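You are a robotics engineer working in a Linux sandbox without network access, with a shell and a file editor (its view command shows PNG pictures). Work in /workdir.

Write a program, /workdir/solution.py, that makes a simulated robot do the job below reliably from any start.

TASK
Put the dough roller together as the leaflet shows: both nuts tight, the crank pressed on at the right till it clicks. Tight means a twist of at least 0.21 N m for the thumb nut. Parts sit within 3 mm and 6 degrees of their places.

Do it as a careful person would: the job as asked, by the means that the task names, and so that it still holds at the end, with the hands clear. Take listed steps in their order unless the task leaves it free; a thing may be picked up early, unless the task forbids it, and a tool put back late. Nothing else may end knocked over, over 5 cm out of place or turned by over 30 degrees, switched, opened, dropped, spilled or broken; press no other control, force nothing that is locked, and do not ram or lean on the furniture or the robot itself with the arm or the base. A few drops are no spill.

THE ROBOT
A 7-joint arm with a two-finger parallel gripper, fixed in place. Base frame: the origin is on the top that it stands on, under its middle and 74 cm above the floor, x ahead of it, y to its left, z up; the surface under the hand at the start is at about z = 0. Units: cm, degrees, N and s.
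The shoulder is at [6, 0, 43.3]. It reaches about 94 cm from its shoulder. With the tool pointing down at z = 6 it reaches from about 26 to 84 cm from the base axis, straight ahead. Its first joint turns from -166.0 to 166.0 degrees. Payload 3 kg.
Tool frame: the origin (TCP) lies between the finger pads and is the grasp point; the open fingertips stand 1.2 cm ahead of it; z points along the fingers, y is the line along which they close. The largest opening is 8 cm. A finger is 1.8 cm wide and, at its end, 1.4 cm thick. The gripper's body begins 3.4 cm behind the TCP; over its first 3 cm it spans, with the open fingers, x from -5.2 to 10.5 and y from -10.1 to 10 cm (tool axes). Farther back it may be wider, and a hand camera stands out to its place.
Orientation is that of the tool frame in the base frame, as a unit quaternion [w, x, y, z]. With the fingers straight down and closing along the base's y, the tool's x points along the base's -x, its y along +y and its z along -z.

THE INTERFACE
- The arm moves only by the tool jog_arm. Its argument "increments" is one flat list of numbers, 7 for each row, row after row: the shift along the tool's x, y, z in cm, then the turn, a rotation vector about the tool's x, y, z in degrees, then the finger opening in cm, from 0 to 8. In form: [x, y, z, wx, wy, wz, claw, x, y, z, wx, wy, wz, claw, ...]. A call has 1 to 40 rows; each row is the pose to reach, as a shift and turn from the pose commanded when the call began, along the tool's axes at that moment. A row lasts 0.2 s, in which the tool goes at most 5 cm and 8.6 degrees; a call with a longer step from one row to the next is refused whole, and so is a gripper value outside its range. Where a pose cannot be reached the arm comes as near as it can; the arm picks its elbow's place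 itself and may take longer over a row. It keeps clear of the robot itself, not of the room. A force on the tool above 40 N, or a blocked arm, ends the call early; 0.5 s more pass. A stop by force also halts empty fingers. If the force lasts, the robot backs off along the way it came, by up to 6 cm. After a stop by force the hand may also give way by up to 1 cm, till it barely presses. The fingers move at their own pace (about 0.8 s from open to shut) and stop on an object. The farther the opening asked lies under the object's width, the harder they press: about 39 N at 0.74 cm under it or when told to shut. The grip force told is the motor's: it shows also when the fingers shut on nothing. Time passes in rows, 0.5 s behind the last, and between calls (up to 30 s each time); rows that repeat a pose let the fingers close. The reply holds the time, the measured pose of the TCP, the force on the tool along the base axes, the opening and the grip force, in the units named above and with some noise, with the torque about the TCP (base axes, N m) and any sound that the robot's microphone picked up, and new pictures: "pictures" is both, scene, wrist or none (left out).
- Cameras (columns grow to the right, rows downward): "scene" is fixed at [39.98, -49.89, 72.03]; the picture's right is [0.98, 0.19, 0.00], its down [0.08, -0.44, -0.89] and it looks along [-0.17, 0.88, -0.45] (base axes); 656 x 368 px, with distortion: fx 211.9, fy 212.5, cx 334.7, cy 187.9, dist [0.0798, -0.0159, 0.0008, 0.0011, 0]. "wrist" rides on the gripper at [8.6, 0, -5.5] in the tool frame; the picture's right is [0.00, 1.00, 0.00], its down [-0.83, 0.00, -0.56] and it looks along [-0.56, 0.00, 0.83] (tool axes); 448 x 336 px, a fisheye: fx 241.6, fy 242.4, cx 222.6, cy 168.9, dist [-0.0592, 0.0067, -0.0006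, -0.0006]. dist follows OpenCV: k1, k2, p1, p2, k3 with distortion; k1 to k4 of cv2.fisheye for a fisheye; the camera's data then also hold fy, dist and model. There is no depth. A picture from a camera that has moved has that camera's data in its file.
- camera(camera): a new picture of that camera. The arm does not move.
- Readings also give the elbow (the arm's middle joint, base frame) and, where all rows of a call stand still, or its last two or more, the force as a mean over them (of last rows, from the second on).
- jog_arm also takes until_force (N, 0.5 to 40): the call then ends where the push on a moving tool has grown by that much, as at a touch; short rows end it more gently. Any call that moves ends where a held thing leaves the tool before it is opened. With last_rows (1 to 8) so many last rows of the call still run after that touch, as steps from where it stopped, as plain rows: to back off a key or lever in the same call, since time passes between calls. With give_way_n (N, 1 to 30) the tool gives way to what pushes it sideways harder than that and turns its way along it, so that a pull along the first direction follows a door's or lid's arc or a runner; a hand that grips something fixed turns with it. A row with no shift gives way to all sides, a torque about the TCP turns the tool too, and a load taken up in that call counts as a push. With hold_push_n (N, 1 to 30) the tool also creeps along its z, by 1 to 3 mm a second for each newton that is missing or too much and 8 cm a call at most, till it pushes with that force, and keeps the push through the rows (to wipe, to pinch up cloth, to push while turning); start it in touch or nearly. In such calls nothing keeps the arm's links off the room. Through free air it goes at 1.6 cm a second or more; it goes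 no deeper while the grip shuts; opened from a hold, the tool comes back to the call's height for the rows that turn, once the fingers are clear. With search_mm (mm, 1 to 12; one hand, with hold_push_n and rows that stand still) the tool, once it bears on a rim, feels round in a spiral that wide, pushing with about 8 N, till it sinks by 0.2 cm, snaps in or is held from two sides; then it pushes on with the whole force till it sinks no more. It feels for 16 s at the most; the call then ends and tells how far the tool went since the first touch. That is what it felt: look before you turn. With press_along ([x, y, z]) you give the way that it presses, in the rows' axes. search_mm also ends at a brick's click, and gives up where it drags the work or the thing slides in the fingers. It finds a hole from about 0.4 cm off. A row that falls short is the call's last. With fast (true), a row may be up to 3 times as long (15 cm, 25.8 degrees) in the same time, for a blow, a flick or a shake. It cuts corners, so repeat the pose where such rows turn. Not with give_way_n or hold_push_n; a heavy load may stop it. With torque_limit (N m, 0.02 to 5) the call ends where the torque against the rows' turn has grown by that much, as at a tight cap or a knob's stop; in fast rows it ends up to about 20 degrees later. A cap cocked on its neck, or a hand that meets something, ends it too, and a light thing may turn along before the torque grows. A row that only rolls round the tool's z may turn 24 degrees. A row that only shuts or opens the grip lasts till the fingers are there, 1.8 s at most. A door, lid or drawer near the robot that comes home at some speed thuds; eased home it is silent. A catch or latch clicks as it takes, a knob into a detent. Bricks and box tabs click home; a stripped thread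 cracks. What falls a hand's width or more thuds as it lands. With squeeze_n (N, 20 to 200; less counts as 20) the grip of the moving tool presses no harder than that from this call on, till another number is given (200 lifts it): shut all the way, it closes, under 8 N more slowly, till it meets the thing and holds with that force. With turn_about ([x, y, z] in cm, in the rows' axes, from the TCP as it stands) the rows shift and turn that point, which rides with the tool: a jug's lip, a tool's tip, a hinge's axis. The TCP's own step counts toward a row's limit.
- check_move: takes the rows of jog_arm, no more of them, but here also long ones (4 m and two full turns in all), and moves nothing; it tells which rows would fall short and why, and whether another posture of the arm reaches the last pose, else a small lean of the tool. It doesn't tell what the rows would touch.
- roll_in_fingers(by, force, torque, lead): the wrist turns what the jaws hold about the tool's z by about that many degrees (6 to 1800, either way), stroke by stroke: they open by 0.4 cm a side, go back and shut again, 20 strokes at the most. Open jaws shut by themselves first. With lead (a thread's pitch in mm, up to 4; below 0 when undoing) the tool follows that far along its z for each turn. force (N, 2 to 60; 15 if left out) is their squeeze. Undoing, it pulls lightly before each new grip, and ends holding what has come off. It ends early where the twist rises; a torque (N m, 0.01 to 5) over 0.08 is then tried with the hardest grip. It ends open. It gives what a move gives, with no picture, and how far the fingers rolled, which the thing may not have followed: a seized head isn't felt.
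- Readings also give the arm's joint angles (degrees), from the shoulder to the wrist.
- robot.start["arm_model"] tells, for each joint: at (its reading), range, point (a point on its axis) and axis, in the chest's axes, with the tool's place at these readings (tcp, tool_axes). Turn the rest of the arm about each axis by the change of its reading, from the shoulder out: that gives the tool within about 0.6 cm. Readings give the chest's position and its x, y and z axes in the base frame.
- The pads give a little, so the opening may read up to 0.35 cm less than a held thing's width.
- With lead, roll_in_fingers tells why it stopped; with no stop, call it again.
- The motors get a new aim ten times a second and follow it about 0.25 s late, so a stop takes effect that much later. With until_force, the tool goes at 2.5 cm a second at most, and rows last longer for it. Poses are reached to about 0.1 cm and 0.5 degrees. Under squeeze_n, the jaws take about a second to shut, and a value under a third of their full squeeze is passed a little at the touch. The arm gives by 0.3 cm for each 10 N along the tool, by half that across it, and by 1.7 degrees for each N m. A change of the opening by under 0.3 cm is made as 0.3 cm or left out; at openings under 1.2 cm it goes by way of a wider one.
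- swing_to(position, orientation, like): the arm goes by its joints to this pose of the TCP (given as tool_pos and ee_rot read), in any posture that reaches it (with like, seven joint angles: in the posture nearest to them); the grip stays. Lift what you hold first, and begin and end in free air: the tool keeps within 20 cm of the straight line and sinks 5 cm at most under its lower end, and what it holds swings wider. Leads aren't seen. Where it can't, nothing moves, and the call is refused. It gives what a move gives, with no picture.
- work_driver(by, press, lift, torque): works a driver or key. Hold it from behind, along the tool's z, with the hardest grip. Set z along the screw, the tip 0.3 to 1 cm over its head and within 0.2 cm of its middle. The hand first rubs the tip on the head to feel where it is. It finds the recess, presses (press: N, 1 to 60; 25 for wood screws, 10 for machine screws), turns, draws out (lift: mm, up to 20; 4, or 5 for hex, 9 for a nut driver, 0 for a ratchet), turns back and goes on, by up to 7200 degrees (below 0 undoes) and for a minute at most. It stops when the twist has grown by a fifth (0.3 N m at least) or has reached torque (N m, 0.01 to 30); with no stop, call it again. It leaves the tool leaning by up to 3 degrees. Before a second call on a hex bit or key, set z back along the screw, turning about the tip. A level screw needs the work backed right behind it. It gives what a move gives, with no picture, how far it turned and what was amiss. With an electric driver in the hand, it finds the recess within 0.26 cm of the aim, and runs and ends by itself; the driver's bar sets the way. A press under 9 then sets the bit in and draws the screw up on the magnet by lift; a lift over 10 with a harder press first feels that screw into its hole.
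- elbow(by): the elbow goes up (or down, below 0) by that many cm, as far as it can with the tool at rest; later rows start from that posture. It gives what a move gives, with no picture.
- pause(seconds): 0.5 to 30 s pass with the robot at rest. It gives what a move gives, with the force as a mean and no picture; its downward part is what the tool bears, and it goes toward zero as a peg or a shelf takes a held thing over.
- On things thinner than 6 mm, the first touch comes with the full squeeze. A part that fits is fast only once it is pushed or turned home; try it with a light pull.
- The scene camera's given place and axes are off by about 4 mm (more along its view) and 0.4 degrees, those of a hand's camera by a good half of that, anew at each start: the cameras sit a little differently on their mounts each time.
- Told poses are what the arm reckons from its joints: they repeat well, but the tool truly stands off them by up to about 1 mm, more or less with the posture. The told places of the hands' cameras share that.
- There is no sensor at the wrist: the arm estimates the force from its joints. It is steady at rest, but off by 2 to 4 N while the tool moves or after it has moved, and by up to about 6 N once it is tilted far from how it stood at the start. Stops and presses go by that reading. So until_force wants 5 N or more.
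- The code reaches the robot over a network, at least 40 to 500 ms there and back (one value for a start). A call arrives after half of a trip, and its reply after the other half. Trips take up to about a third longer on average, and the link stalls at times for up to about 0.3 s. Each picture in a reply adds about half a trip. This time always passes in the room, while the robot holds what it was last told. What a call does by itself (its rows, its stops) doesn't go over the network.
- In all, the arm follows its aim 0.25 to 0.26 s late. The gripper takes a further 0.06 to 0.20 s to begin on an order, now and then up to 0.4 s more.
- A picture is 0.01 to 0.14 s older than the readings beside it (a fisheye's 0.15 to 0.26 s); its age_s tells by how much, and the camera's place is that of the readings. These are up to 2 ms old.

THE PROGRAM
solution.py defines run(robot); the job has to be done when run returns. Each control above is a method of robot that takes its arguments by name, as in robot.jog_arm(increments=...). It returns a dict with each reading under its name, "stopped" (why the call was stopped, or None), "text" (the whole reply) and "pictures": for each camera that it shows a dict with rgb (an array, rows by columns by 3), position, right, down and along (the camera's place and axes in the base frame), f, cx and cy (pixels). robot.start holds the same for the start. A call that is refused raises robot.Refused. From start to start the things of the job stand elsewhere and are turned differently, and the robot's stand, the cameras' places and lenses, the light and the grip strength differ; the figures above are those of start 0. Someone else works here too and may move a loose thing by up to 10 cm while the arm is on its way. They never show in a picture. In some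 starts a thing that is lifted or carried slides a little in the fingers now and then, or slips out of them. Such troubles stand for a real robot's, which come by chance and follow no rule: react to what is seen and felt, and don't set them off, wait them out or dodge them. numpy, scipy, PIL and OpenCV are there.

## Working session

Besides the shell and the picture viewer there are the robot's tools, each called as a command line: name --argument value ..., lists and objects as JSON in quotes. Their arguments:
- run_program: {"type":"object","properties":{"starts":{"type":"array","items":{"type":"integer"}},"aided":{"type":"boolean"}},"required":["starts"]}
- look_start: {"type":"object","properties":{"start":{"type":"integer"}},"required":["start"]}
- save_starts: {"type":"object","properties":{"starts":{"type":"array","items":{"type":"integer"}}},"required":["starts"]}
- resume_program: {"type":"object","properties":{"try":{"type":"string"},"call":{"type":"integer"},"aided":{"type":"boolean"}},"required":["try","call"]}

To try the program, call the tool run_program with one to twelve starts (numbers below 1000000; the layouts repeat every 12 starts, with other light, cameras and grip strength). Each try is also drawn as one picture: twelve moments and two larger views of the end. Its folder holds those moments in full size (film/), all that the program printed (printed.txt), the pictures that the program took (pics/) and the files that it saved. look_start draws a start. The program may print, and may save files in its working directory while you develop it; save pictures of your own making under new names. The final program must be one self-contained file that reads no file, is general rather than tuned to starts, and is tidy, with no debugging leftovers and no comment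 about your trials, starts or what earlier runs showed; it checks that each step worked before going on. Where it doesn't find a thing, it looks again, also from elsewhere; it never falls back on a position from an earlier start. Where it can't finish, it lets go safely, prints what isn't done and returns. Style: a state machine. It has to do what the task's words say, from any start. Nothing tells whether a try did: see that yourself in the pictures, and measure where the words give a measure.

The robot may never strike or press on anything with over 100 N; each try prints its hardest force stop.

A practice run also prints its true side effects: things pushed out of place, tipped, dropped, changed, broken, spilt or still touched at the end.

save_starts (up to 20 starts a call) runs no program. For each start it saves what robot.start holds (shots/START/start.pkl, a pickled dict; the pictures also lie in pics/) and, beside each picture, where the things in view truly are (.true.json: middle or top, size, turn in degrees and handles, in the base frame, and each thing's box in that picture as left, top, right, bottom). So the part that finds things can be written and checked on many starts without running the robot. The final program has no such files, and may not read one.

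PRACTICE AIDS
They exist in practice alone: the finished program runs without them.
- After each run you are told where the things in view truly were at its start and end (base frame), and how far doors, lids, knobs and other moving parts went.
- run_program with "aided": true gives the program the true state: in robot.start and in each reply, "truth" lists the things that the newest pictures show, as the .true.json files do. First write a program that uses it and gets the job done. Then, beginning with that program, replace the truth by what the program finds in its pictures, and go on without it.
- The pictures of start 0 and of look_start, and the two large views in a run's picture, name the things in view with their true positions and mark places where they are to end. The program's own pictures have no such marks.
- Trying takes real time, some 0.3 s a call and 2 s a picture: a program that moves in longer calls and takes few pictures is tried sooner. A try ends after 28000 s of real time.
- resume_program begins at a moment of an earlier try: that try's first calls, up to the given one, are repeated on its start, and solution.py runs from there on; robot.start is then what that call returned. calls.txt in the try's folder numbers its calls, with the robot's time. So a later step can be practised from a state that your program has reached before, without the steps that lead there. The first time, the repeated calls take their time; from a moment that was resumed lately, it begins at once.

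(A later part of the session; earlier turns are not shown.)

```bash
cd /workdir && sed -n 312,335p src/60_job.py; cat src/10_geometry.py src/20_models.py
```

```text
        if self.step is None:
            return self.inspect
        if self.troubles > MOST_TROUBLES:
            return self.give_up
        if self.step.part:
            self.thing = self.step.part
            return self.screw
        plan = self.plan()
        if plan is None:
            raise Trouble(f"no {self.step.kind.name} is {'found' if self.step.kind in self.missing() else 'in reach'}")
        log_plan(self.step, plan)
        self.thing, self.grip, self.take, self.leave = plan.thing, plan.grip, plan.take, plan.leave
        self.lands, self.dragged = plan.lands, plan.dragged
        self.place = inverse(self.base.pose) @ plan.leave.pose if plan.lands is None else None
        return self.approach

    def approach(self):
        self.go_to(self.take, self.take.claw)
        self.confirm("is not where it was")
        if np.any(np.greater(apart(self.thing.pose, self.take.pose), (0.8, 20))):
            return self.choose
        return self.drag if self.dragged else self.grasp

    def drag(self):
import copy
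import functools
import itertools

import cv2
import numpy as np
from scipy import ndimage
from scipy.spatial.transform import Rotation

# ---------------------------------------------------------------- geometry

X, Y, Z = np.eye(3)


def unit(v):
    v = np.asarray(v, float)
    return v / (np.linalg.norm(v, axis=-1, keepdims=True) + 1e-12)


def shift(x=0.0, y=0.0, z=0.0):
    T = np.eye(4)
    T[:3, 3] = x, y, z
    return T


def turn(axis, degrees=1.0):
    """The turn about an axis; the axis' length multiplies the angle."""
    T = np.eye(4)
    T[:3, :3] = Rotation.from_rotvec(np.multiply(axis, degrees), degrees=True).as_matrix()
    return T


def frame(x_axis, y_axis, z_axis, origin=(0, 0, 0)):
    T = shift(*origin)
    T[:3, :3] = Rotation.from_matrix(np.array([x_axis, y_axis, z_axis], float).T).as_matrix()
    return T


def inverse(T):
    return np.linalg.inv(T)


def apply(T, points):
    return np.asarray(points, float) @ T[:3, :3].T + T[:3, 3]


def as_step(T):
    """A pose as six numbers: shift in cm and rotation vector in degrees."""
    return np.r_[T[:3, 3], Rotation.from_matrix(T[:3, :3]).as_rotvec(degrees=True)]


def from_step(step):
    return shift(*step[:3]) @ turn(step[3:])


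def apart(A, B):
    """Distance and angle between two poses."""
    step = as_step(inverse(A) @ B)
    return np.linalg.norm(step[:3]), np.linalg.norm(step[3:])


def heading(v):
    return np.degrees(np.arctan2(v[1], v[0]))


def angle_between(u, v):
    return np.degrees(np.arccos(np.clip(np.dot(u, v), -1, 1)))


def steps(low, high, pitch):
    """Evenly spread values from low to high, no farther apart than pitch."""
    return np.linspace(low, high, int(np.ceil((high - low) / pitch - 1e-6)) + 1)


def grid(*axes):
    return np.stack(np.meshgrid(*axes, indexing="ij"), -1).reshape(-1, len(axes))


class Solid:
    """A box, or with axis (0, 1, 2) the cylinder that fills this box."""

    def __init__(self, colour, x, y, z, axis=None, rims=(-1, 1)):
        bounds = np.sort(np.array([(-b, b) if np.isscalar(b) else b for b in (x, y, z)], float))
        self.colour, self.axis, self.rims = colour, axis, rims
        self.centre, self.half = bounds.mean(1), (bounds[:, 1] - bounds[:, 0]) / 2
        if axis is not None:
            self.across = [i for i in range(3) if i != axis]
            self.radius = self.half[self.across[0]]

    def distance(self, points):
        """Signed distance of points from the surface."""
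        q = np.abs(points - self.centre) - self.half
        if self.axis is not None:
            radial = np.linalg.norm((points - self.centre)[..., self.across], axis=-1)
            q = np.stack([radial - self.radius, q[..., self.axis]], -1)
        return np.linalg.norm(np.maximum(q, 0), axis=-1) + np.minimum(q.max(-1), 0)

    def entry(self, origin, rays, grow=0.0):
        """How far along each ray it enters the solid; inf where it misses."""
        o = origin - self.centre
        d = np.where(np.abs(rays) < 1e-9, 1e-9, rays)
        a, b = (-self.half - grow - o) / d, (self.half + grow - o) / d
        near, far = np.minimum(a, b).max(1), np.maximum(a, b).min(1)
        if self.axis is not None:
            o, d = o[self.across], d[:, self.across]
            dd, od = (d * d).sum(1), d @ o
            square = od * od - dd * (o @ o - (self.radius + grow) ** 2)
            root = np.sqrt(np.maximum(square, 0))
            near = np.maximum(near, (-od - root) / dd)
            far = np.where(square > 0, np.minimum(far, (root - od) / dd), -np.inf)
        return np.where((near < far) & (near > 0), near, np.inf)

    def skin(self, pitch):
        """Points spread over the surface, and their normals."""
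        points, normals = [], []
        if self.axis is None:
            for i, side in itertools.product(range(3), (-1, 1)):
                points.append(grid(*[[side * h] if j == i else steps(-h, h, pitch)
                                     for j, h in enumerate(self.half)]))
                normals.append(np.tile(side * np.eye(3)[i], (len(points[-1]), 1)))
        else:
            along, length = np.eye(3)[self.axis], self.half[self.axis]
            ring = circle(self.axis, self.radius, pitch)[0]
            for h in steps(-length, length, pitch):
                points.append(ring + h * along)
                normals.append(ring / self.radius)
            for side, r in itertools.product((-1, 1), steps(0, self.radius, pitch)[:-1]):
                points.append(circle(self.axis, r, pitch)[0] + side * length * along)
                normals.append(np.tile(side * along, (len(points[-1]), 1)))
        return np.vstack(points) + self.centre, np.vstack(normals)


def rod(colour, axis, radius, span, at=(0.0, 0.0), rims=(-1, 1)):
    """A cylinder along an axis; at is its place along the other two."""
    bounds = [(c - radius, c + radius) for c in at]
    bounds.insert(axis, span)
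    return Solid(colour, *bounds, axis=axis, rims=rims)


def circle(axis, radius, pitch):
    """Points and tangents of a circle about a coordinate axis."""
    count = max(8, int(np.ceil(2 * np.pi * radius / pitch))) if radius else 1
    angle = (np.arange(count)[:, None] + 0.5) * 2 * np.pi / count
    u, v = np.eye(3)[(axis + 1) % 3], np.eye(3)[(axis + 2) % 3]
    return radius * (np.cos(angle) * u + np.sin(angle) * v), np.cos(angle) * v - np.sin(angle) * u


class Shape:
    """A union of solids. Bores are rods that only show as rims in its faces."""

    def __init__(self, solids, bores=(), pitch=0.25, edges=True):
        self.solids, self.bores, self.pitch = list(solids), list(bores), pitch
        self.low = np.min([s.centre - s.half for s in self.solids], 0)
        self.high = np.max([s.centre + s.half for s in self.solids], 0)
        self.centre = (self.low + self.high) / 2
        self.radius = np.linalg.norm(self.high - self.centre)
        if edges:
            self.edges, self.tangents = self._creases()

    def distance(self, points):
        return np.min([s.distance(points) for s in self.solids], 0)

    def skin(self, pitch):
        """Points of the outer surface, their normals and colours."""
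        parts = [s.skin(pitch) for s in self.solids]
        points, normals = (np.vstack(a) for a in zip(*parts))
        colours = np.concatenate([[s.colour] * len(p) for s, (p, _) in zip(self.solids, parts)])
        outer = self.distance(points + 0.02 * normals) > 0.01
        return points[outer], normals[outer], colours[outer]

    def _creases(self):
        found = []
        for solid in self.solids:
            for points, tangents, u, v in self._edges_of(solid):
                probes = [points + 0.01 * (a * u + b * v) for a in (-1, 1) for b in (-1, 1)]
                crease = sum(self.distance(p) < 0 for p in probes) % 2 == 1
                found.append(np.c_[points, tangents][crease])
        for bore in self.bores:
            found += [np.c_[p, t] for p, t, _, _ in self._edges_of(bore, self.pitch * 0.7)]
        found = np.vstack(found + [np.zeros((0, 6))])
        return found[:, :3], found[:, 3:]

    def _edges_of(self, solid, pitch=None):
        axes, pitch = np.eye(3), pitch or self.pitch
        if solid.axis is not None:
            ring, tangents = circle(solid.axis, solid.radius, pitch)
            for side in solid.rims:
                end = solid.centre + side * solid.half * axes[solid.axis]
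                yield ring + end, tangents, unit(ring), axes[solid.axis]
            return
        for i, a, b in itertools.product(range(3), (-1, 1), (-1, 1)):
            u, v = axes[(i + 1) % 3], axes[(i + 2) % 3]
            corner = solid.centre + solid.half * (a * u + b * v)
            points = corner + self._stations(solid.half[i], pitch)[:, None] * axes[i]
            yield points, np.tile(axes[i], (len(points), 1)), u, v

    @staticmethod
    def _stations(half, pitch):
        marks = steps(-half, half, pitch)
        return (marks[1:] + marks[:-1]) / 2

    def outline(self, eye):
        """Points and tangents of the creases and of the round sides as seen from eye."""
        points, tangents = [self.edges], [self.tangents]
        for s in self.solids:
            if s.axis is None:
                continue
            along = np.eye(3)[s.axis]
            toward = (eye - s.centre) * (1 - along)
            cosine = s.radius / np.linalg.norm(toward)
            if cosine > 0.9:
                continue
            line = s.centre + self._stations(s.half[s.axis], self.pitch)[:, None] * along
            sideways = np.sqrt(1 - cosine ** 2) * np.cross(along, unit(toward))
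            for side in (-1, 1):
                points.append(line + s.radius * (cosine * unit(toward) + side * sideways))
                tangents.append(np.tile(along, (len(line), 1)))
        return np.vstack(points), np.vstack(tangents)


def cast(bodies, origin, rays, grow=0.0):
    """Distance to the first of the (shape, pose) bodies along unit rays, and the colour there."""
    reach, colour = np.full(len(rays), np.inf), np.zeros(len(rays), int)
    for shape, T in bodies:
        centre = apply(T, shape.centre) - origin
        close = np.flatnonzero(centre @ centre - (rays @ centre) ** 2 < (shape.radius + abs(grow)) ** 2)
        if not len(close):
            continue
        o, d = apply(inverse(T), origin), rays[close] @ T[:3, :3]
        for solid in shape.solids:
            t = solid.entry(o, d, grow)
            nearer = t < reach[close]
            reach[close[nearer]], colour[close[nearer]] = t[nearer], solid.colour
    return reach, colour


# ---------------------------------------------------------------- the hand and the kit

WOOD, BLUE, RED, DARK, WHITE, STEEL, BROWN = range(7)
PALETTE = np.array([(190, 170, 122), (55, 85, 150), (200, 65, 60), (55, 55, 55),
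                    (225, 225, 220), (170, 170, 170), (135, 85, 58)], float)
SHINY = np.isin(np.arange(len(PALETTE)), (WHITE, STEEL))
OPPONENT = np.array([(1 / 3, 1 / 3, 1 / 3), (-0.6, -0.6, 1.2), (1.0, -1.0, 0.0)], np.float32)
TONE = np.log(PALETTE + 30) @ OPPONENT.T

OPEN = 8.0
PAD_HALF, PAD_THICKNESS, PAD_TIP = 0.9, 1.45, 1.2
DOWN = frame(-X, Y, -Z)
CAMERA = frame(Y, (-0.827, 0, -0.562), (-0.562, 0, 0.827), (8.6, 0, -5.5))


@functools.lru_cache(64)
def hand_shape(opening, camera=False):
    """Fingers, body and camera in the tool frame."""
    solids = [Solid(WHITE, 2.1, 10.1, (-6.0, -3.5)), Solid(WHITE, 2.7, 10.4, (-15.0, -6.0)),
              Solid(DARK, (-5.3, -2.4), 1.8, (-8.4, -4.6)), rod(WHITE, 2, 4.6, (-17.0, -10.3))]
    if camera:
        solids += [Solid(DARK, (7.0, 10.9), 1.5, (-8.5, -4.9)), Solid(DARK, (2.5, 7.2), 0.8, (-10.2, -6.9))]
    for side in (-1, 1):
        for colour, width, inner, outer, span in ((DARK, PAD_HALF, 0.0, PAD_THICKNESS, (-0.8, PAD_TIP)),
                                                  (WHITE, 1.0, 0.9, 2.1, (-2.0, -0.8)),
                                                  (WHITE, 1.05, 1.2, 2.7, (-3.6, -1.8))):
            solids.append(Solid(colour, width, (side * (opening / 2 + inner), side * (opening / 2 + outer)), span))
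    return Shape(solids, edges=False)


STAND_SHAPE = Shape([Solid(DARK, (-5.0, 14.6), (-13.5, 21.8), (6.2, 10.2)), rod(WHITE, 2, 8.0, (10.0, 36.0), (6.0, 0.0))],
                    pitch=0.8)

POST_X, POST_Y, POST_TOP, SHORT_POST_TOP, PLATE_TOP, SOCKET_Y = 8.1, 1.9, 13.0, 10.0, 1.4, 4.7
BLOCK_HEIGHT, TOP_HEIGHT, BAR_HEIGHT, NUT_HEIGHT, AXLE_HEIGHT = 3.7, 1.6, 0.8, 1.6, 3.0
SHAFT_END = 11.1
THREAD_LENGTH, THREAD_PITCH_MM, TIGHT = 0.75, 1.25, 0.21


def base_shape():
    solids = [Solid(STEEL, 9.43, 7.43, (PLATE_TOP - 0.1, PLATE_TOP))]  # its sides only mirror the table
    rim = (PLATE_TOP, PLATE_TOP + 1.0)
    for a in (-1, 1):
        solids += [rod(STEEL, 2, 0.39, (PLATE_TOP, SHORT_POST_TOP), (a * POST_X, -POST_Y), rims=(1,)),
                   rod(STEEL, 2, 0.39, (PLATE_TOP, 12.85), (a * POST_X, POST_Y), rims=(1,))]
        y = a * SOCKET_Y
        for b in (-1, 1):
            solids += [Solid(DARK, 3.47, (y + b * 1.61, y + b * 1.97), rim),
                       Solid(DARK, (b * 3.11, b * 3.47), (y - 1.97, y + 1.97), rim)]
    return Shape(solids, pitch=0.4)


def leaflet_shape():
    return Shape([Solid(WHITE, 21.0, (0.0, 32.0), (-0.3, 0.0))], pitch=0.8)


def post_holes(height):
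    return [rod(DARK, 2, 0.48, (0, height), (0, a * POST_Y)) for a in (-1, 1)]


def roller_shape(colour, right_end):
    return Shape([rod(colour, 0, 1.75, 6.63), rod(STEEL, 0, 0.59, (-8.92, right_end - 0.18)),
                  rod(STEEL, 0, 0.42, (-9.1, right_end)), rod(STEEL, 0, 0.85, 7.05, rims=())],
                 [rod(STEEL, 0, 1.0, 6.63)])


BASE_SHAPE = base_shape()
BLOCK_SHAPE = Shape([Solid(BLUE, 0.9, 0.72, (0, 2.4))]
                    + [Solid(BLUE, 0.9, (a * 0.67, a * 2.9), (0, BLOCK_HEIGHT)) for a in (-1, 1)],
                    post_holes(BLOCK_HEIGHT), 0.2)
TOP_SHAPE = Shape([Solid(DARK, 0.9, 2.9, (0, TOP_HEIGHT))], post_holes(TOP_HEIGHT), 0.2)
BAR_SHAPE = Shape([Solid(STEEL, 9.5, 1.1, (0, BAR_HEIGHT))],
                  [rod(DARK, 2, 0.49, (0, BAR_HEIGHT), (a * POST_X, 0)) for a in (-1, 1)])
NUT_SHAPE = Shape([rod(RED, 2, 1.46, (0.55, NUT_HEIGHT)), rod(RED, 2, 0.8, (0, 0.55), rims=())],
                  [rod(DARK, 2, 0.42, (0, NUT_HEIGHT))], 0.15)
SHELF_SHAPE = Shape([Solid(WHITE, 3.0, 1.45, (0, 4.1)), Solid(WHITE, 6.38, 2.48, (4.1, 4.62))]
                    + [Solid(WHITE, (a * 5.84, a * 6.38), 2.48, (4.1, 6.08)) for a in (-1, 1)], pitch=0.3)
PLAIN_SHAPE = roller_shape(WHITE, 9.1)
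DRIVE_SHAPE = roller_shape(STEEL, SHAFT_END)
CRANK_SHAPE = Shape([rod(STEEL, 0, 1.08, (0, 1.95)), Solid(STEEL, (0, 0.7), (0.8, 5.5), 0.67),
                     rod(STEEL, 0, 1.1, (0, 0.7), (5.5, 0)), rod(BROWN, 0, 1.07, (0.7, 4.92), (5.5, 0))],
                    [rod(DARK, 0, 0.78, (0, 1.4), rims=(-1,))], 0.2)
REST_SHAPE = Shape([Solid(BROWN, 6.0, 7.0, (0, 0.6))]
                   + [Solid(BROWN, (x - 0.5, x + 0.5), (y - 0.3, y + 0.3), (0.6, 1.6))
                      for x in (-5, 5) for y in (-6.3, -1.7, 1.7, 6.3)], pitch=0.5)

HALF_TURN = turn(Z, 180)
ON_FACE, ON_END, UPSIDE_DOWN = turn(Y, 90), turn(X, 90), turn(X, 180)


class Kind:
    """A kind of thing.

    pinches are the places to take it, as (point, closing axis, width, cost). twins are the turns that leave
    it fit for its place, rests the ways it can lie on the table, the usual one first. postures are the rests
    with all that look the same. spin is the axis about which it is round, and flips are the turns after which
    only small marks tell the difference."""

    def __init__(self, name, shape, pinches=(), twins=(HALF_TURN,), rests=(), pitch=0.4, spin=None):
        self.name, self.shape, self.pinches, self.spin = name, shape, pinches, spin
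        self.twins, self.telltale, self.doubt = [np.eye(4), *twins], None, 0.3
        self.skin = shape.skin(pitch)[0]
        self.rests = [self.grounded(T) for T in (np.eye(4), *rests)]
        self.balance, self.flips = self.skin.mean(0), []
        mirrors = [T for T in self.twins if np.allclose(apply(T, shape.centre), shape.centre, atol=0.05)]
        postures = {tuple(np.round((rest @ T)[2, :3], 2) + 0): rest @ T for rest in self.rests for T in mirrors}
        self.postures = [shift(*apply(T, shape.centre) * (-1, -1, 0)) @ T for T in postures.values()]

    def grounded(self, pose):
        return shift(z=-apply(pose, self.skin)[:, 2].min()) @ pose

    def settled(self, pose):
        """The pose laid flat on the table, if it nearly lies so."""
        rest = max(self.postures, key=lambda T: T[2, :3] @ pose[2, :3])
        up, about = pose[:3, :3] @ rest[2, :3], shift(*apply(pose, self.shape.centre))
        angle = angle_between(up, Z)
        return pose if angle > 12 else self.grounded(about @ turn(unit(np.cross(up, Z)), angle) @ inverse(about) @ pose)

    def levelled(self, pose):
        """Of the poses that look the same because the thing is round, the one with its y axis level."""
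        turns = [np.eye(4)] if self.spin is None else around(self.spin, 1)
        return min((pose @ T for T in turns), key=lambda T: abs(T[2, 1]) - 0.1 * T[2, 2])

    def askew(self, pose):
        """By how many degrees the thing lies tipped over in this pose."""
        return min(angle_between(pose[2, :3], twin[2, :3]) for twin in self.twins)


def around(axis, pitch, whole=360):
    return [turn(axis, angle) for angle in range(0, whole, pitch)]


BASE = Kind("base", BASE_SHAPE)
BLOCK = Kind("bearing block", BLOCK_SHAPE,
             [((0, 0, 2.7), Y, 5.8, 0.0), ((0, 0, 1.85), Y, 5.8, 0.4), ((0, 0, 1.5), X, 1.8, 0.8)]
             + [((0, y, 2.7), X, 1.8, 0.5) for y in (-1.9, 1.9)] + [((0, y, 1.85), Z, 3.7, 0.5) for y in (-1.9, 1.9)],
             rests=(ON_FACE, ON_END, UPSIDE_DOWN))
TOP = Kind("top block", TOP_SHAPE,
           [((0, 0, 0.8), Y, 5.8, 0.0), ((0, 0, 0.8), X, 1.8, 0.3), ((0, 0, 0.8), Z, 1.6, 0.3)]
           + [((0, y, 0.8), X, 1.8, 0.6) for y in (-1.9, 1.9)],
           (HALF_TURN, shift(z=TOP_HEIGHT) @ UPSIDE_DOWN), (ON_FACE, ON_END))
BAR = Kind("tie bar", BAR_SHAPE,
           [((x, 0, 0.5), Y, 2.2, 0.2 * abs(x)) for x in (0, -2, 2, -4, 4, -5.5, 5.5, -7, 7)]
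           + [((0, 0, 0.4), Z, 0.8, 0.3)],
           (HALF_TURN, shift(z=BAR_HEIGHT) @ UPSIDE_DOWN, shift(z=BAR_HEIGHT) @ UPSIDE_DOWN @ HALF_TURN), (ON_END,))
NUT = Kind("thumb nut", NUT_SHAPE, [((0, 0, 1.1), T[:3, 0], 2.92, 0.0) for T in around(Z, 30, 180)],
           around(Z, 30)[1:], (UPSIDE_DOWN, ON_FACE), 0.3, Z)
SHELF = Kind("dough shelf", SHELF_SHAPE,
             [((x, 0, 5.2), Y, 4.96, 0.15 * abs(x)) for x in (0, -2.5, 2.5)] + [((0, 0, 2.8), Y, 2.9, 0.6)]
             + [((x, 0, 6.05), X, 0.54, 0.3) for x in (-6.11, 6.11)]
             + [((0, 0, 2.8), X, 6.0, 0.6), ((0, 0, 2.3), Z, 4.62, 0.6)],
             rests=(turn(X, 76), UPSIDE_DOWN))
ROLLER_PINCHES = [((x, 0, 0.3), Y, 3.5, abs(x)) for x in (0, -1.2, 1.2, -2.4, 2.4)]
ROLLER_PINCHES += [(apply(T, (0, 0, 0.6)), T[:3, 1], 3.5, 3.0) for T in (turn(X, -20), turn(X, 20))]
ROLLS = [turn(X, angle) for angle in (-10, 10)]
PLAIN = Kind("plain roller", PLAIN_SHAPE, ROLLER_PINCHES, [HALF_TURN, *ROLLS, *(HALF_TURN @ ROLLS)], spin=X)
DRIVE = Kind("drive roller", DRIVE_SHAPE, ROLLER_PINCHES, ROLLS, spin=X)
CRANK = Kind("crank", CRANK_SHAPE,
             [((1.8, 0, 0), Y, 2.16, 0.0), ((2.0, 0, 0), Y, 2.16, 0.3), ((2.8, 5.5, 0), Y, 2.14, 3.0)],
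             around(X, 15)[1:], (UPSIDE_DOWN, turn(Y, -90)), pitch=0.3)
REST = Kind("roller rest", REST_SHAPE, pitch=0.8)
LEAFLET = Kind("leaflet", leaflet_shape(), twins=(), pitch=1.0)
STAND = Kind("stand", STAND_SHAPE, pitch=0.8)
BASE.rests, LEAFLET.rests = [np.eye(4)], [turn(X, 54)]
LEAFLET.skin = Solid(WHITE, 22.5, (0.6, 32.0), (-0.3, 0.8)).skin(1.0)[0]  # it is only roughly located
BASE.skin = np.vstack([BASE.skin, grid((-POST_X, POST_X), (-POST_Y,), (SHORT_POST_TOP + 0.25,))])  # the rounded tips
BASE.telltale = Shape([rod(STEEL, 2, 0.39, (10.4, 12.85), (x, POST_Y), rims=(1,)) for x in (-POST_X, POST_X)])
DRIVE.telltale = Shape([rod(STEEL, 0, 0.59, (9.5, SHAFT_END - 0.18), rims=(1,))])
BASE.doubt, REST.doubt = 0.45, 0.2
BLOCK.flips, NUT.flips = [shift(z=BLOCK_HEIGHT) @ UPSIDE_DOWN], [shift(z=NUT_HEIGHT) @ UPSIDE_DOWN]
TOP.flips, DRIVE.flips = [shift(z=TOP_HEIGHT / 2) @ ON_FACE @ shift(z=-TOP_HEIGHT / 2)], [HALF_TURN]
ROLLER_ON_REST = shift(z=2.33)
PLAIN.rests.insert(0, ROLLER_ON_REST)
DRIVE.rests.insert(0, ROLLER_ON_REST)

KIT = {BASE: 1, LEAFLET: 1, BLOCK: 4, NUT: 2, TOP: 2, SHELF: 2, PLAIN: 1, DRIVE: 1, BAR: 1, CRANK: 1, REST: 1}


class Step:
    """A part's place in the frame of the base, the way out of it, and how long that way is guided.

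    falls is how far the part safely slides home by itself, and slack how high over its place it may seem."""

    def __init__(self, name, kind, place, guided, falls=0.0, slack=0.3, way=Z):
        self.name, self.kind, self.place, self.way = name, kind, shift(*place), way
        self.guided, self.falls, self.slack = guided, falls, slack
        self.part, self.done, self.repeats = None, False, 0


def leaflet_steps():
    def pair(name, kind, z, y=0.0, slack=0.3):
        falls = np.clip(SHORT_POST_TOP - 0.4 - z, 0, 5.5)
        return [Step(f"{side} {name}", kind, (x, y, z), POST_TOP - z, falls, slack)
                for side, x in (("right", POST_X), ("left", -POST_X))]

    upper = PLATE_TOP + BLOCK_HEIGHT
    top = upper + BLOCK_HEIGHT
    bar = top + TOP_HEIGHT
    return [*pair("lower bearing block", BLOCK, PLATE_TOP),
            Step("plain roller", PLAIN, (0, 0, PLATE_TOP + AXLE_HEIGHT), 1.6, 1.3),
            Step("rear shelf", SHELF, (0, SOCKET_Y, PLATE_TOP), 1.0, 0.8),
            Step("front shelf", SHELF, (0, -SOCKET_Y, PLATE_TOP), 1.0, 0.8),
            *pair("upper bearing block", BLOCK, upper),
            Step("drive roller", DRIVE, (0, 0, upper + AXLE_HEIGHT), 1.6, 1.3),
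            *pair("top block", TOP, top),
            Step("tie bar", BAR, (0, POST_Y, bar), POST_TOP - bar, slack=0.13),
            *pair("thumb nut", NUT, bar + BAR_HEIGHT + THREAD_LENGTH, POST_Y, 0.55),
            Step("crank", CRANK, (SHAFT_END - 1.4, 0, upper + AXLE_HEIGHT), 1.4, way=X)]


class Thing:
    def __init__(self, kind, pose):
        self.kind, self.pose, self.seated = kind, pose, False
        self.failed_grips, self.examined = [], False

    @property
    def body(self):
        return self.kind.shape, self.pose

    @property
    def middle(self):
        return apply(self.pose, self.kind.shape.centre)


def machine(things, base):
    """The base with the parts on it as one kind of thing."""
    solids = []
    for thing in things:
        for solid in thing.kind.shape.solids:
            solids.append(copy.copy(solid))
            solids[-1].centre = apply(inverse(base) @ thing.pose, solid.centre)
    whole = Kind("machine", Shape(solids, pitch=0.4))
    whole.rests, whole.telltale = BASE.rests, BASE.telltale
    return whole
```

```bash
cd /workdir && cat src/30_fit.py src/35_find.py
```

```text
# ---------------------------------------------------------------- fitting shapes to pictures

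EDGE_TRUST = 0.3  # the points along one edge share most of their error


def ramp(values, zero, one):
    return np.clip((values - zero) / (one - zero), 0, 1)


def sample(image, pixels):
    """Bilinear samples of an image at an array of pixel places."""
    flat = np.clip(pixels.reshape(-1, 2), -1e4, 1e4).astype(np.float32)
    padded = np.zeros((-(-max(len(flat), 1) // 512) * 512, 2), np.float32)
    padded[:len(flat)] = flat
    values = cv2.remap(image, padded.reshape(-1, 512, 2), None, cv2.INTER_LINEAR,
                       borderMode=cv2.BORDER_REPLICATE)
    return values.reshape(len(padded), -1)[:len(flat)].reshape(pixels.shape[:-1] + image.shape[2:])


class View:
    """One picture of the wrist camera, with the hand that is in it."""

    def __init__(self, picture, opening, mount):
        self.rgb = np.ascontiguousarray(picture["rgb"])
        self.smooth = cv2.GaussianBlur(self.rgb.astype(np.float32), (0, 0), 0.6)
        self.focus, self.axis = np.array([picture["f"], picture["fy"]]), np.array([picture["cx"], picture["cy"]])
        self.distortion = np.r_[1, picture["dist"]]
        self.told = frame(picture["right"], picture["down"], picture["along"], picture["position"])
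        self.tool = self.told @ inverse(CAMERA)
        self.hand = [(hand_shape(opening), self.tool)]
        self.remount(mount)

    def remount(self, mount):
        """Corrects the told place of the camera by the error of its mount."""
        self.pose = self.told @ mount
        self.eye = self.pose[:3, 3]

    def bent(self, angle):
        return angle * np.polyval(self.distortion[::-1], angle * angle)

    def project(self, points):
        local = (points - self.eye) @ self.pose[:3, :3]
        aside = np.hypot(local[..., :1], local[..., 1:2]) + 1e-9
        angle = np.minimum(np.arctan2(aside, local[..., 2:]), 1.5)
        return self.axis + self.focus * local[..., :2] * self.bent(angle) / aside

    def rays(self, pixels):
        aside, angles = (pixels - self.axis) / self.focus, steps(0, 1.5, 0.01)
        angle = np.interp(np.linalg.norm(aside, axis=1), self.bent(angles), angles)[:, None]
        return np.c_[unit(aside) * np.sin(angle), np.cos(angle)] @ self.pose[:3, :3].T

    def shows(self, pixels, border=3):
        height, width = self.rgb.shape[:2]
        u, v = pixels[..., 0], pixels[..., 1]
        return ((u > border) & (u < width - 1 - border) & (v > border) & (v < height - 1 - border)
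                & (np.hypot(u - self.axis[0], v - self.axis[1]) < 0.9 * self.focus[0]))

    def sees(self, points, bodies=()):
        """Which points lie in the picture, hidden neither by the hand nor by the bodies."""
        seen = self.shows(self.project(points))
        index = np.flatnonzero(seen)
        rays = points[index] - self.eye
        depth, rays = np.linalg.norm(rays, axis=1), unit(rays)
        first = np.minimum(cast(bodies, self.eye, rays, -0.02)[0], cast(self.hand, self.eye, rays, 0.25)[0])
        seen[index] = first > depth - 0.05
        return seen


class Edges:
    """The edges of a posed shape that a view shows, and the contrast found across each.

    Offsets across an edge are in pixels, but close to the lens in units of FINEST cm."""

    PITCH, FINEST = 0.5, 0.04

    def __init__(self, view, shape, T, others, reach):
        bodies = [(shape, T)] + list(others)
        points, tangents = shape.outline(apply(inverse(T), view.eye))
        points, tangents = apply(T, points), tangents @ T[:3, :3].T
        slant = np.linalg.norm(np.cross(tangents, unit(points - view.eye)), axis=1)
        keep = view.sees(points, bodies) & (slant > 0.25)
        self.view, self.points, tangents = view, points[keep], tangents[keep]
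        self.pixels = view.project(self.points)
        slopes = np.stack([view.project(self.points + 0.01 * a) - self.pixels for a in (X, Y, Z)], -1) / 0.01
        along = np.einsum("nij,nj->ni", slopes, tangents)
        self.length = np.minimum(np.linalg.norm(along, axis=1) * shape.pitch / 3, 1.5)
        along = unit(along)
        scale = np.maximum(self.FINEST * view.focus[0] / np.linalg.norm(self.points - view.eye, axis=1), 1)
        self.normals = np.stack([-along[:, 1], along[:, 0]], 1) * scale[:, None]
        self.slopes = np.einsum("ni,nij->nj", self.normals, slopes) / scale[:, None] ** 2
        aside = self.slopes / (self.slopes ** 2).sum(1, keepdims=True)
        before, after = (cast(bodies, view.eye, unit(self.points + s * aside - view.eye))[1] for s in (-1, 1))
        self.before, self.after, self.contrast = before, after, before != after
        self.weight = self.length * np.where(self.contrast, 1.0, 0.4)
        self.offsets = np.arange(-reach, reach + 1e-6, self.PITCH)
        self.strength = self._profiles(along, before, after)
        behind, ahead = (sample(view.smooth, self.pixels + s * self.normals).sum(1) for s in (-1.5, 1.5))
        self.bloom = 0.45 * (behind - ahead) / (behind + ahead + 1) / scale  # light bleeds into the darker side

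    def _profiles(self, along, before, after):
        across = np.r_[self.offsets[0] - self.PITCH, self.offsets, self.offsets[-1] + self.PITCH]
        places = self.pixels[:, None] + across[:, None] * self.normals[:, None]
        colours = sum(sample(self.view.smooth, places + s * along[:, None]) for s in (-1.3, 0, 1.3)) / 3
        level = colours.mean(1, keepdims=True) + 30
        change = ((colours[:, 2:] - colours[:, :-2]) / level) @ OPPONENT.T
        expected = TONE[after] - TONE[before]
        expected[SHINY[before] | SHINY[after], 0] *= 0.0
        expected[(before == DARK) != (after == DARK), 0] = np.where(after == DARK, -1, 1)[
            (before == DARK) != (after == DARK)]
        sure = np.linalg.norm(expected, axis=1, keepdims=True) > 0.15
        agreement = np.einsum("nmc,nc->nm", unit(change), unit(expected))
        gate = np.where(sure, np.clip(0.6 + 1.5 * agreement, 0.1, 1.0), 1.0)
        return np.linalg.norm(change, axis=2) * gate * self.view.shows(places[:, 1:-1], 1)

    def peaks(self, count=3):
        """Offsets in pixels and firmness (0 to 1) of the strongest edges across each point."""
        a, b, c = self.strength[:, :-2], self.strength[:, 1:-1], self.strength[:, 2:]
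        height = np.where((b > a) & (b >= c), b, 0)
        offset = self.offsets[1:-1] + self.PITCH * np.clip(0.5 * (a - c) / (a - 2 * b + c - 1e-9), -1, 1)
        best = np.argsort(-height, 1)[:, :count]
        height = np.take_along_axis(height, best, 1)
        return np.take_along_axis(offset, best, 1) - self.bloom[:, None], firmness(height)

    def motion(self, T):
        """Pixels that each point moves across its edge for a small step of the frame T."""
        slopes = self.slopes @ T[:3, :3]
        return np.c_[slopes, np.radians(np.cross(apply(inverse(T), self.points), slopes))]


def firmness(strength):
    return strength ** 2 / (strength ** 2 + 0.06 ** 2)


def pull(offsets, firm, moved, width):
    """For each edge point: the offset that its nearby peaks agree on, and their weight."""
    share = firm * np.exp(-0.5 * ((offsets - moved[:, None]) / width) ** 2)
    total = share.sum(1) + 1e-9
    return (share * offsets).sum(1) / total, total / (total + 0.3) * firm.max(1, initial=0)


def edges_of(group, views, others, move, reach):
    """The edges of a group of (shape, pose) bodies, moved together, in each view."""
    group = [(shape, move @ T) for shape, T in group]
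    return [Edges(view, shape, T, group[:i] + group[i + 1:] + others, reach)
            for view in views for i, (shape, T) in enumerate(group)]


def search(group, views, others, pivot, spans):
    """The best move of a group on a grid of steps in the frame pivot. spans: step's index -> (range, pitch)."""
    index = list(spans)
    trials = grid(*[steps(-span, span, pitch) for span, pitch in spans.values()])
    score = np.zeros(len(trials))
    radius = max(shape.radius for shape, _ in group)
    travel = np.linalg.norm([s if i < 3 else np.radians(s) * radius for i, (s, _) in spans.items()])
    for view in views:
        reach = min(np.ceil(travel * view.focus[0] / np.linalg.norm(pivot[:3, 3] - view.eye)) + 3, 45)
        for edges in edges_of(group, [view], others, np.eye(4), reach):
            if len(edges.points):
                firm = cv2.GaussianBlur(np.sqrt(edges.strength * firmness(edges.strength)), (9, 1), 1.6)
                firm = np.minimum(firm, 0.5) * edges.weight[:, None]
                moved = edges.motion(pivot)[:, index] @ trials.T
                column = np.clip(np.rint((moved + reach) / Edges.PITCH), 0, firm.shape[1] - 1)
                score += np.take_along_axis(firm, column.astype(int), 1).sum(0)
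    step = np.zeros(6)
    step[index] = trials[score.argmax()]
    return step


class Fit:
    """A group's step in the frame of its pivot and the same as a move in the room.

    seen is how much of its outline the views should show, and support the share of that which they do.
    merit is that share with the faint creases counted in; it is less where little is seen.
    evidence is how much more of the edges is found than missed."""

    def __init__(self, step, pivot, found, outline, weight):
        self.step, self.seen = step, outline.sum()
        self.support, self.merit = outline @ found / (self.seen + 1e-6), weight @ found / (weight.sum() + 5)
        self.evidence, self.move = weight @ (found - 0.5), pivot @ from_step(step) @ inverse(pivot)


def refine(group, views, others, pivot, freedom, first=np.zeros(6), widths=(2.0, 1.2, 0.8)):
    """Draws a group onto the edges in the views, from a first step on; freedom is the steps' prior spread."""
    stiffness = np.diag(1 / np.maximum(freedom, 1e-4) ** 2)
    total = np.array(first, float)
    for width in widths:
        here = pivot @ from_step(total)
        edges = edges_of(group, views, others, here @ inverse(pivot), 2 * width + 2)
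        motion = np.vstack([e.motion(here) for e in edges])
        weight = np.concatenate([e.weight for e in edges])
        offsets, firm = (np.vstack(a) for a in zip(*[e.peaks() for e in edges]))
        step = np.zeros(6)
        for _ in range(8):
            target, trust = pull(offsets, firm, motion @ step, width)
            weighted = motion.T * (weight * trust * EDGE_TRUST)
            step = np.linalg.solve(weighted @ motion + stiffness, weighted @ target - stiffness @ (total - first))
        total += step
    found = (firm * (np.abs(offsets - (motion @ step)[:, None]) < 1.0)).max(1, initial=0)
    return Fit(total, pivot, found, np.concatenate([e.length * e.contrast for e in edges]), weight)


def settle(group, views, others, pivot, freedom, spans):
    """Fits a group from where it is thought to be, unless a search finds a place that fits clearly better."""
    near = refine(group, views, others, pivot, freedom)
    first = search(group, views, others, pivot, spans)
    if all(abs(first[i] - near.step[i]) < pitch for i, (_, pitch) in spans.items()):
        return near
    far = refine(group, views, others, pivot, freedom, first)
    return far if far.support - near.support > 0.06 + 2 / (min(near.seen, far.seen) + 1) else near


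def in_fingers(shape, pose, view, others):
    """The fit and pose of a pinched part. It mostly sits as it did, may slide down, and seldom swivels."""
    def best_of(guesses, play):
        fits = [(refine([(shape, T)], [view], others, view.tool, [play, 0.1, play, 0.6, 0.7, 0.5]), T, doubt)
                for T, doubt in guesses]
        fit, T, doubt = max(fits, key=lambda entry: entry[0].merit - entry[2])
        return fit.merit - doubt, fit, fit.move @ T

    level = np.cross(view.tool[:3, 1], Z)
    slides = [(0, down) for down in (-0.6, *steps(0.4, 2.4, 0.4))] + list(grid((-0.5, 0.5), (0.6, 1.2)))
    best = max(best_of([(pose, 0.0)], 0.1),
               best_of([(shift(*(aside * level - down * Z)) @ pose, 0.08 + 0.1 * (aside != 0 or down < 0))
                        for aside, down in slides], 0.25), key=lambda entry: entry[0])
    if best[0] < 0.4:
        swivelled = best_of([(view.tool @ turn(Y, angle) @ inverse(view.tool) @ pose, abs(angle) / 300)
                             for angle in steps(-45, 45, np.degrees(0.5 / shape.radius))], 0.25)
        if swivelled[0] > max(0.55, best[0] + 0.25):
            best = swivelled
    return best[1:]


def calibrate(views, bodies, mount):
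    """Finds the error of the wrist camera's mount from views of resting bodies.

    Returns it with the bodies' poses. The arm's own error is allowed for in each view."""
    spreads = [[0.25] * 3 + [0.3] * 3] + [[1, 1, 0.005, 0.01, 0.01, 3]] * len(bodies)
    spreads += [[0.035] * 3 + [0.03] * 3] * len(views)
    stiffness = np.diag(1 / np.concatenate(spreads) ** 2)
    total = np.zeros((len(spreads), 6))
    total[0] = as_step(mount)
    for width in (3.0, 2.0, 1.2, 0.8, 0.8):
        posed = [(shape, T @ from_step(step)) for (shape, T), step in zip(bodies, total[1:])]
        rows = []
        for k, view in enumerate(views, 1 + len(bodies)):
            view.remount(from_step(total[0] + total[k]))
            for i, (shape, T) in enumerate(posed):
                edges = Edges(view, shape, T, posed[:i] + posed[i + 1:], 2 * width + 2)
                motion = np.zeros((len(edges.points),) + total.shape)
                motion[:, 0] = motion[:, k] = -edges.motion(view.pose)
                motion[:, 1 + i] = edges.motion(T)
                rows.append((motion.reshape(len(motion), total.size), edges.weight * EDGE_TRUST, *edges.peaks()))
        motion, weight, offsets, firm = (np.concatenate(a) for a in zip(*rows))
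        step = np.zeros(total.size)
        for _ in range(8):
            target, trust = pull(offsets, firm, motion @ step, width)
            weighted = motion.T * (weight * trust)
            step = np.linalg.solve(weighted @ motion + stiffness, weighted @ target - stiffness @ total.ravel())
        total += step.reshape(total.shape)
    mount = from_step(total[0])
    for view in views:
        view.remount(mount)
    return mount, [T @ from_step(step) for (_, T), step in zip(bodies, total[1:])]


# ---------------------------------------------------------------- finding things by their colours

ALIKE = np.eye(len(PALETTE), dtype=bool) | (SHINY[:, None] & SHINY)


def tones(view):
    """Lightness, blueness and redness of each pixel."""
    return np.log(view.smooth + 12) @ OPPONENT.T


def table_hue(views):
    """Blueness and redness of the table, which is the large yellow part of these views."""
    hues = np.vstack([tones(view)[40:-80:3, 60:-60:3, 1:].reshape(-1, 2) for view in views])
    hue = np.percentile(hues[:, 0], 15), 0
    for _ in range(4):
        hue = np.median(hues[np.abs(hues[:, 0] - hue[0]) < 0.1], 0)
    return hue


def tint(view, hue):
    """Gives a view its tints: how well each pixel fits each colour of the palette, from 0 to 1."""
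    light, blue, red = np.moveaxis(tones(view) - np.float32([0, *hue]), -1, 0)
    wood = ramp(blue, 0.25, 0.12) * ramp(red, 0.2, 0.08) + 1e-3
    light = light - cv2.GaussianBlur(light * wood, (0, 0), 16) / cv2.GaussianBlur(wood, (0, 0), 16)
    is_blue, is_red = ramp(blue, 0.48, 0.66), ramp(red, 0.35, 0.55)
    dark = ramp(light, -0.4, -0.75) * ramp(red, 0.15, 0.05) * (1 - is_blue)
    grey = ramp(blue, 0.1, 0.26) * (1 - is_blue)
    view.tints = np.float32(np.dstack([wood * (1 - dark), is_blue, is_red, dark, grey * ramp(light, -0.55, -0.05),
                                       grey * (1 - 0.6 * dark), ramp(red, 0.04, 0.18) * (1 - is_red)]))
    return view


class Chart:
    """What some views show of a square of the table, level by level, besides the known bodies."""

    def __init__(self, views, known, centre, radius, pitch):
        self.pitch, self.views, self.levels = pitch, views, {}
        marks = np.arange(-radius, radius, pitch)
        self.cells = (grid(marks, marks) + centre[:2]).reshape(len(marks), len(marks), 2)
        self.behind = []
        for view in views:
            height, width = view.rgb.shape[:2]
            rays = view.rays(grid(np.arange(1, height, 3), np.arange(1, width, 3))[:, ::-1])
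            depth, colour = cast(known, view.eye, rays, 0.15)
            depth[np.isfinite(cast(view.hand, view.eye, rays, 0.25)[0])] = 0
            self.behind.append([a.reshape(-1, len(range(1, width, 3))) for a in (depth, colour)])

    def level(self, z, colour):
        """The share of the views that show this colour at each cell, this high over the table."""
        if (z, colour) not in self.levels:
            points = np.dstack([self.cells, np.full(self.cells.shape[:2], z)])
            total, count = 0.03, 0.1
            for view, (depth, known) in zip(self.views, self.behind):
                pixels = view.project(points)
                at = tuple(np.clip(pixels[..., 1 - i] // 3, 0, depth.shape[i] - 1).astype(int) for i in (0, 1))
                seen = view.shows(pixels) & (np.linalg.norm(points - view.eye, axis=-1) < depth[at] + 0.3)
                seen &= ~(ALIKE[colour, known[at]] & np.isfinite(depth[at]))
                total, count = total + seen * sample(view.tints[..., colour].copy(), pixels), count + seen
            self.levels[z, colour] = np.float32(total / count)
        return self.levels[z, colour]

    def stencils(self, shape, rest):
        """For each level and colour: weights over the top of a resting shape, and negative ones round it."""
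        size = int((np.linalg.norm(apply(rest, shape.centre)[:2]) + shape.radius) / self.pitch) + 5
        marks = np.arange(-size, size + 1) * self.pitch
        rays = unit(np.c_[grid(marks, marks), np.full(len(marks) ** 2, -1000.0)])
        depth, colour = (a.reshape(len(marks), -1) for a in cast([(shape, rest)], 1000 * Z, rays))
        top = 1000 + depth * rays[:, 2].reshape(depth.shape)
        away, nearest = ndimage.distance_transform_edt(np.isinf(depth), return_indices=True)
        inside, ring = away == 0, (away > 1.5) & (away < 3.5)
        weight = inside / inside.sum() - ring / ring.sum()
        top, colour = np.rint(top[tuple(nearest)] / (2 * self.pitch)) * 2 * self.pitch, colour[tuple(nearest)]
        for z, c in set(zip(top.ravel(), colour.ravel())):
            stencil = np.float32(weight * (top == z) * (colour == c))
            if np.abs(stencil).sum() > 0.03:
                yield self.level(z, c), stencil

    def candidates(self, shape, rest, count):
        """The scores and poses at which a resting shape fits the colours best."""
        stencils = list(self.stencils(shape, rest))
        size = len(stencils[0][1])
        best, yaws = np.full(self.cells.shape[:2], -np.inf), np.zeros(self.cells.shape[:2])
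        for yaw in steps(0, 360, np.degrees(1.6 * self.pitch / shape.radius))[:-1]:
            turned = cv2.getRotationMatrix2D((size // 2, size // 2), yaw, 1.0)
            score = sum(cv2.filter2D(level, -1, cv2.warpAffine(stencil, turned, (size, size)),
                                     borderType=cv2.BORDER_REPLICATE) for level, stencil in stencils)
            yaws[score > best] = yaw
            best = np.maximum(best, score)
        for _ in range(count):
            at = np.unravel_index(best.argmax(), best.shape)
            yield best[at], shift(*self.cells[at]) @ turn(Z, yaws[at]) @ rest
            best[np.linalg.norm(self.cells - self.cells[at], axis=-1) < max(2.0, shape.radius / 3)] = -np.inf


def outline_match(shape, T, views, others):
    """How well the colours on both sides of a posed shape's outline are those that it should part (0 to 1)."""
    matches = []
    for edges in edges_of([(shape, T)], views, others, np.eye(4), 1):
        before, after = (sample(edges.view.tints, edges.pixels + side * edges.normals) for side in (-2, 2))
        rows = np.flatnonzero(~ALIKE[edges.before, edges.after])
        matches.append(((after - before)[rows, edges.after[rows]] + (before - after)[rows, edges.before[rows]]) / 2)
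    matches = np.concatenate(matches)
    return matches.sum() / (len(matches) + 10)


def right_way_round(kind, T, views, others):
    """Of a pose and its half turn, the one at which the views show what tells the kind's ends apart."""
    poses = [T, T @ HALF_TURN]
    support = [refine([(kind.telltale, P)], views, others + [(kind.shape, P)], P, [0.05] * 6).support for P in poses]
    note("telltale", kind.name, np.array(support))
    return poses[int(np.argmax(support))]


def right_side_up(kind, T, views, others, margin):
    """The pose, unless a flip of it fits the views better by the margin."""
    if not kind.flips:
        return T
    poses = [T] + [raised(kind.grounded(T @ flip), apply(T, kind.skin)[:, 2].min()) for flip in kind.flips]
    pivot = shift(*apply(T, kind.shape.centre))
    evidence = [refine([(kind.shape, P)], views, others, pivot, [0.1] * 3 + [0.5] * 3).evidence for P in poses]
    note("flips", kind.name, np.array(evidence))
    evidence[0] += margin
    return poses[int(np.argmax(evidence))]


def has_room(kind, T, things):
    """Whether a thing in this pose is clear of the things, and not under the leaflet, whose foot looks like a part."""
    cores = apply(T, [solid.centre for solid in kind.shape.solids])
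    solid = [t for t in things if t.kind is not LEAFLET]
    roof = cast([t.body for t in things if t.kind is LEAFLET], cores[0] * (1, 1, 0), Z[None], 1.0)[0][0]
    return (Room(solid).gap(kind.shape, [T], 0.1) > -0.35 and not (kind.pinches and 3 < roof < np.inf)
            and all(t.kind.shape.distance(apply(inverse(t.pose), cores)).min() > -0.1 for t in solid))


def find(kind, rests, count, views, known, centre, radius):
    """Up to count things of a kind that lie round a centre, besides the known things. The surest comes first."""
    shape, bodies = kind.shape, [t.body for t in known]
    pitch = 0.4 if shape.radius < 12 else 0.055 * shape.radius
    angle = np.degrees(1.6 * pitch / shape.radius)
    chart, ranked = Chart(views, bodies, centre, radius, pitch), []
    for score, T in (c for rest in rests for c in chart.candidates(shape, rest, count + 2) if c[0] > kind.doubt):
        scene = [(shape, T)], views, bodies, shift(*apply(T, shape.centre))
        first = search(*scene, {0: (1.5 * pitch, pitch / 4), 1: (1.5 * pitch, pitch / 4), 5: (angle, angle / 4)})
        fit = refine(*scene, [pitch, pitch, 0, 0, 0, angle / 2], first)
        match = outline_match(shape, fit.move @ T, views, bodies)
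        rank = score + match + fit.support
        if match > 0.2 and (rank > 1.3 or not kind.pinches):
            ranked.append((rank, fit.move @ T))
    found = []
    for rank, T in sorted(ranked, key=lambda entry: -entry[0]):
        if len(found) < count and has_room(kind, T, known + found):
            found.append(Thing(kind, right_way_round(kind, T, views, bodies) if kind.telltale else T))
            note("found", kind.name, "%.2f" % rank, found[-1].middle, "yaw %.0f" % heading(T[:, 0]), T[2, :3])
    return found


def tumbles(shape, chart, bodies, table, count):
    """The poses, turned in any way, in which a shape best fills what the chart shows and lies on something."""
    points, normals, colours = shape.skin(0.17 * shape.radius ** 0.8)
    shown, index = np.unique(colours, return_inverse=True)
    heights, origin = np.arange(-1.2, 15, chart.pitch), np.r_[chart.cells[0, 0], -1.2]
    volume = np.stack([np.dstack([chart.level(z, colour) for z in heights]) for colour in shown]) ** 2
    volume *= ramp(np.apply_along_axis(table.depth, 2, chart.cells), -5, -1)[..., None] * (heights > -0.3)
    voxels = grid(chart.cells[:, 0, 0], chart.cells[0, :, 1], heights)
    room = voxels[:, 2].copy()
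    for other, T in bodies:
        near = np.linalg.norm(voxels - apply(T, other.centre), axis=1) < other.radius + 3
        room[near] = np.minimum(room[near], other.distance(apply(inverse(T), voxels[near])))
    room = room.reshape(volume.shape[1:])
    probes = np.float32(np.vstack([points - 0.15 * normals, points + 0.7 * normals]) - shape.centre)

    def score(turns, middles):
        cells = (np.float32(turns.as_matrix() / chart.pitch) @ probes.T
                 + np.float32((middles - origin) / chart.pitch + 0.5)[..., None]).astype(np.int32)
        inner, outer = (tuple(np.clip(half[:, i], 0, room.shape[i] - 1) for i in range(3))
                        for half in np.split(cells, 2, axis=2))
        filled = np.where(room[outer] > 0.2, volume[(index, *outer)], 0.2)
        return ((volume[(index, *inner)] - 0.7 * filled).mean(1)
                - 0.15 * np.maximum(np.abs(room[inner].min(1) - 0.1) - 0.2, 0) - 0.015 * np.abs(middles[:, 2]))

    rng = np.random.default_rng(0)
    likely = (ndimage.gaussian_filter(volume.max(0), 1.5) ** 3.0 * (room > 0) * (room < 0.7 * shape.radius)).ravel()
    likely = likely.astype(float) + 1e-9
    cells = np.unravel_index(rng.choice(len(likely), 6000, p=likely / likely.sum()), volume.shape[1:])
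    turns, middles = Rotation.random(6000, rng), origin + chart.pitch * np.transpose(cells)
    scores = score(turns, middles)
    for spread in np.geomspace(1.0, 0.08, 45):
        keep = np.argsort(-scores)[:int(150 + 900 * spread)]
        turns, middles, scores = turns[keep], middles[keep], scores[keep]
        for _ in range(2):
            trial = (Rotation.from_rotvec(rng.normal(0, spread / shape.radius, middles.shape)) * turns,
                     middles + rng.normal(0, 0.6 * spread, middles.shape))
            new = score(*trial)
            better = new > scores
            if better.any():
                turns[better], middles[better], scores[better] = trial[0][better], trial[1][better], new[better]
    poses = []
    for k in np.argsort(-scores):
        T = frame(*turns[k].as_matrix().T, middles[k]) @ shift(*-shape.centre)
        if len(poses) < count and all(shape.distance(apply(inverse(P) @ T, points)).max() > 0.8 for P in poses):
            poses.append(T)
    return poses


def find_tumbled(kind, views, known, table, centre, guess=None):
    """The pose of a part near a centre that may lie on or against something; guess, unless one fits clearly better."""
    shape, bodies, room = kind.shape, [t.body for t in known], Room(known)

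    def fitted(T, play):
        fit = refine([(shape, T)], views, bodies, shift(*apply(T, shape.centre)), [play] * 3 + [20 * play] * 3,
                     widths=(3.0, 2.0, 1.2, 0.8) if play > 0.1 else (1.2, 0.8))
        T = fit.move @ T
        match, height = outline_match(shape, T, views, bodies), apply(T, kind.skin)[:, 2].min()
        lies = -0.4 < height and min(room.gap(shape, [T], 1), height) < 0.4 and has_room(kind, T, known)
        note("tumbled", "match %.2f sup %.2f merit %.2f ev %.1f" % (match, fit.support, fit.merit, fit.evidence), lies, apply(T, shape.centre), T[2, :3])
        return (match + fit.support + fit.merit) * (lies and match > 0.2), T

    poses = tumbles(shape, Chart(views, bodies, centre, 18, 0.4), bodies, table, 6)
    rank, pose = max((fitted(T, 0.4) for T in poses), key=lambda entry: entry[0])
    if rank < (1.15 if guess is None else max(1.06 * fitted(guess, 0.0)[0], 1.0)):
        if guess is None:
            return None
        pose = guess
    pose = kind.levelled(right_side_up(kind, pose, views, bodies, 0))
    return kind.settled(pose) if room.gap(shape, [pose], 0.5) >= 0.5 else pose
```

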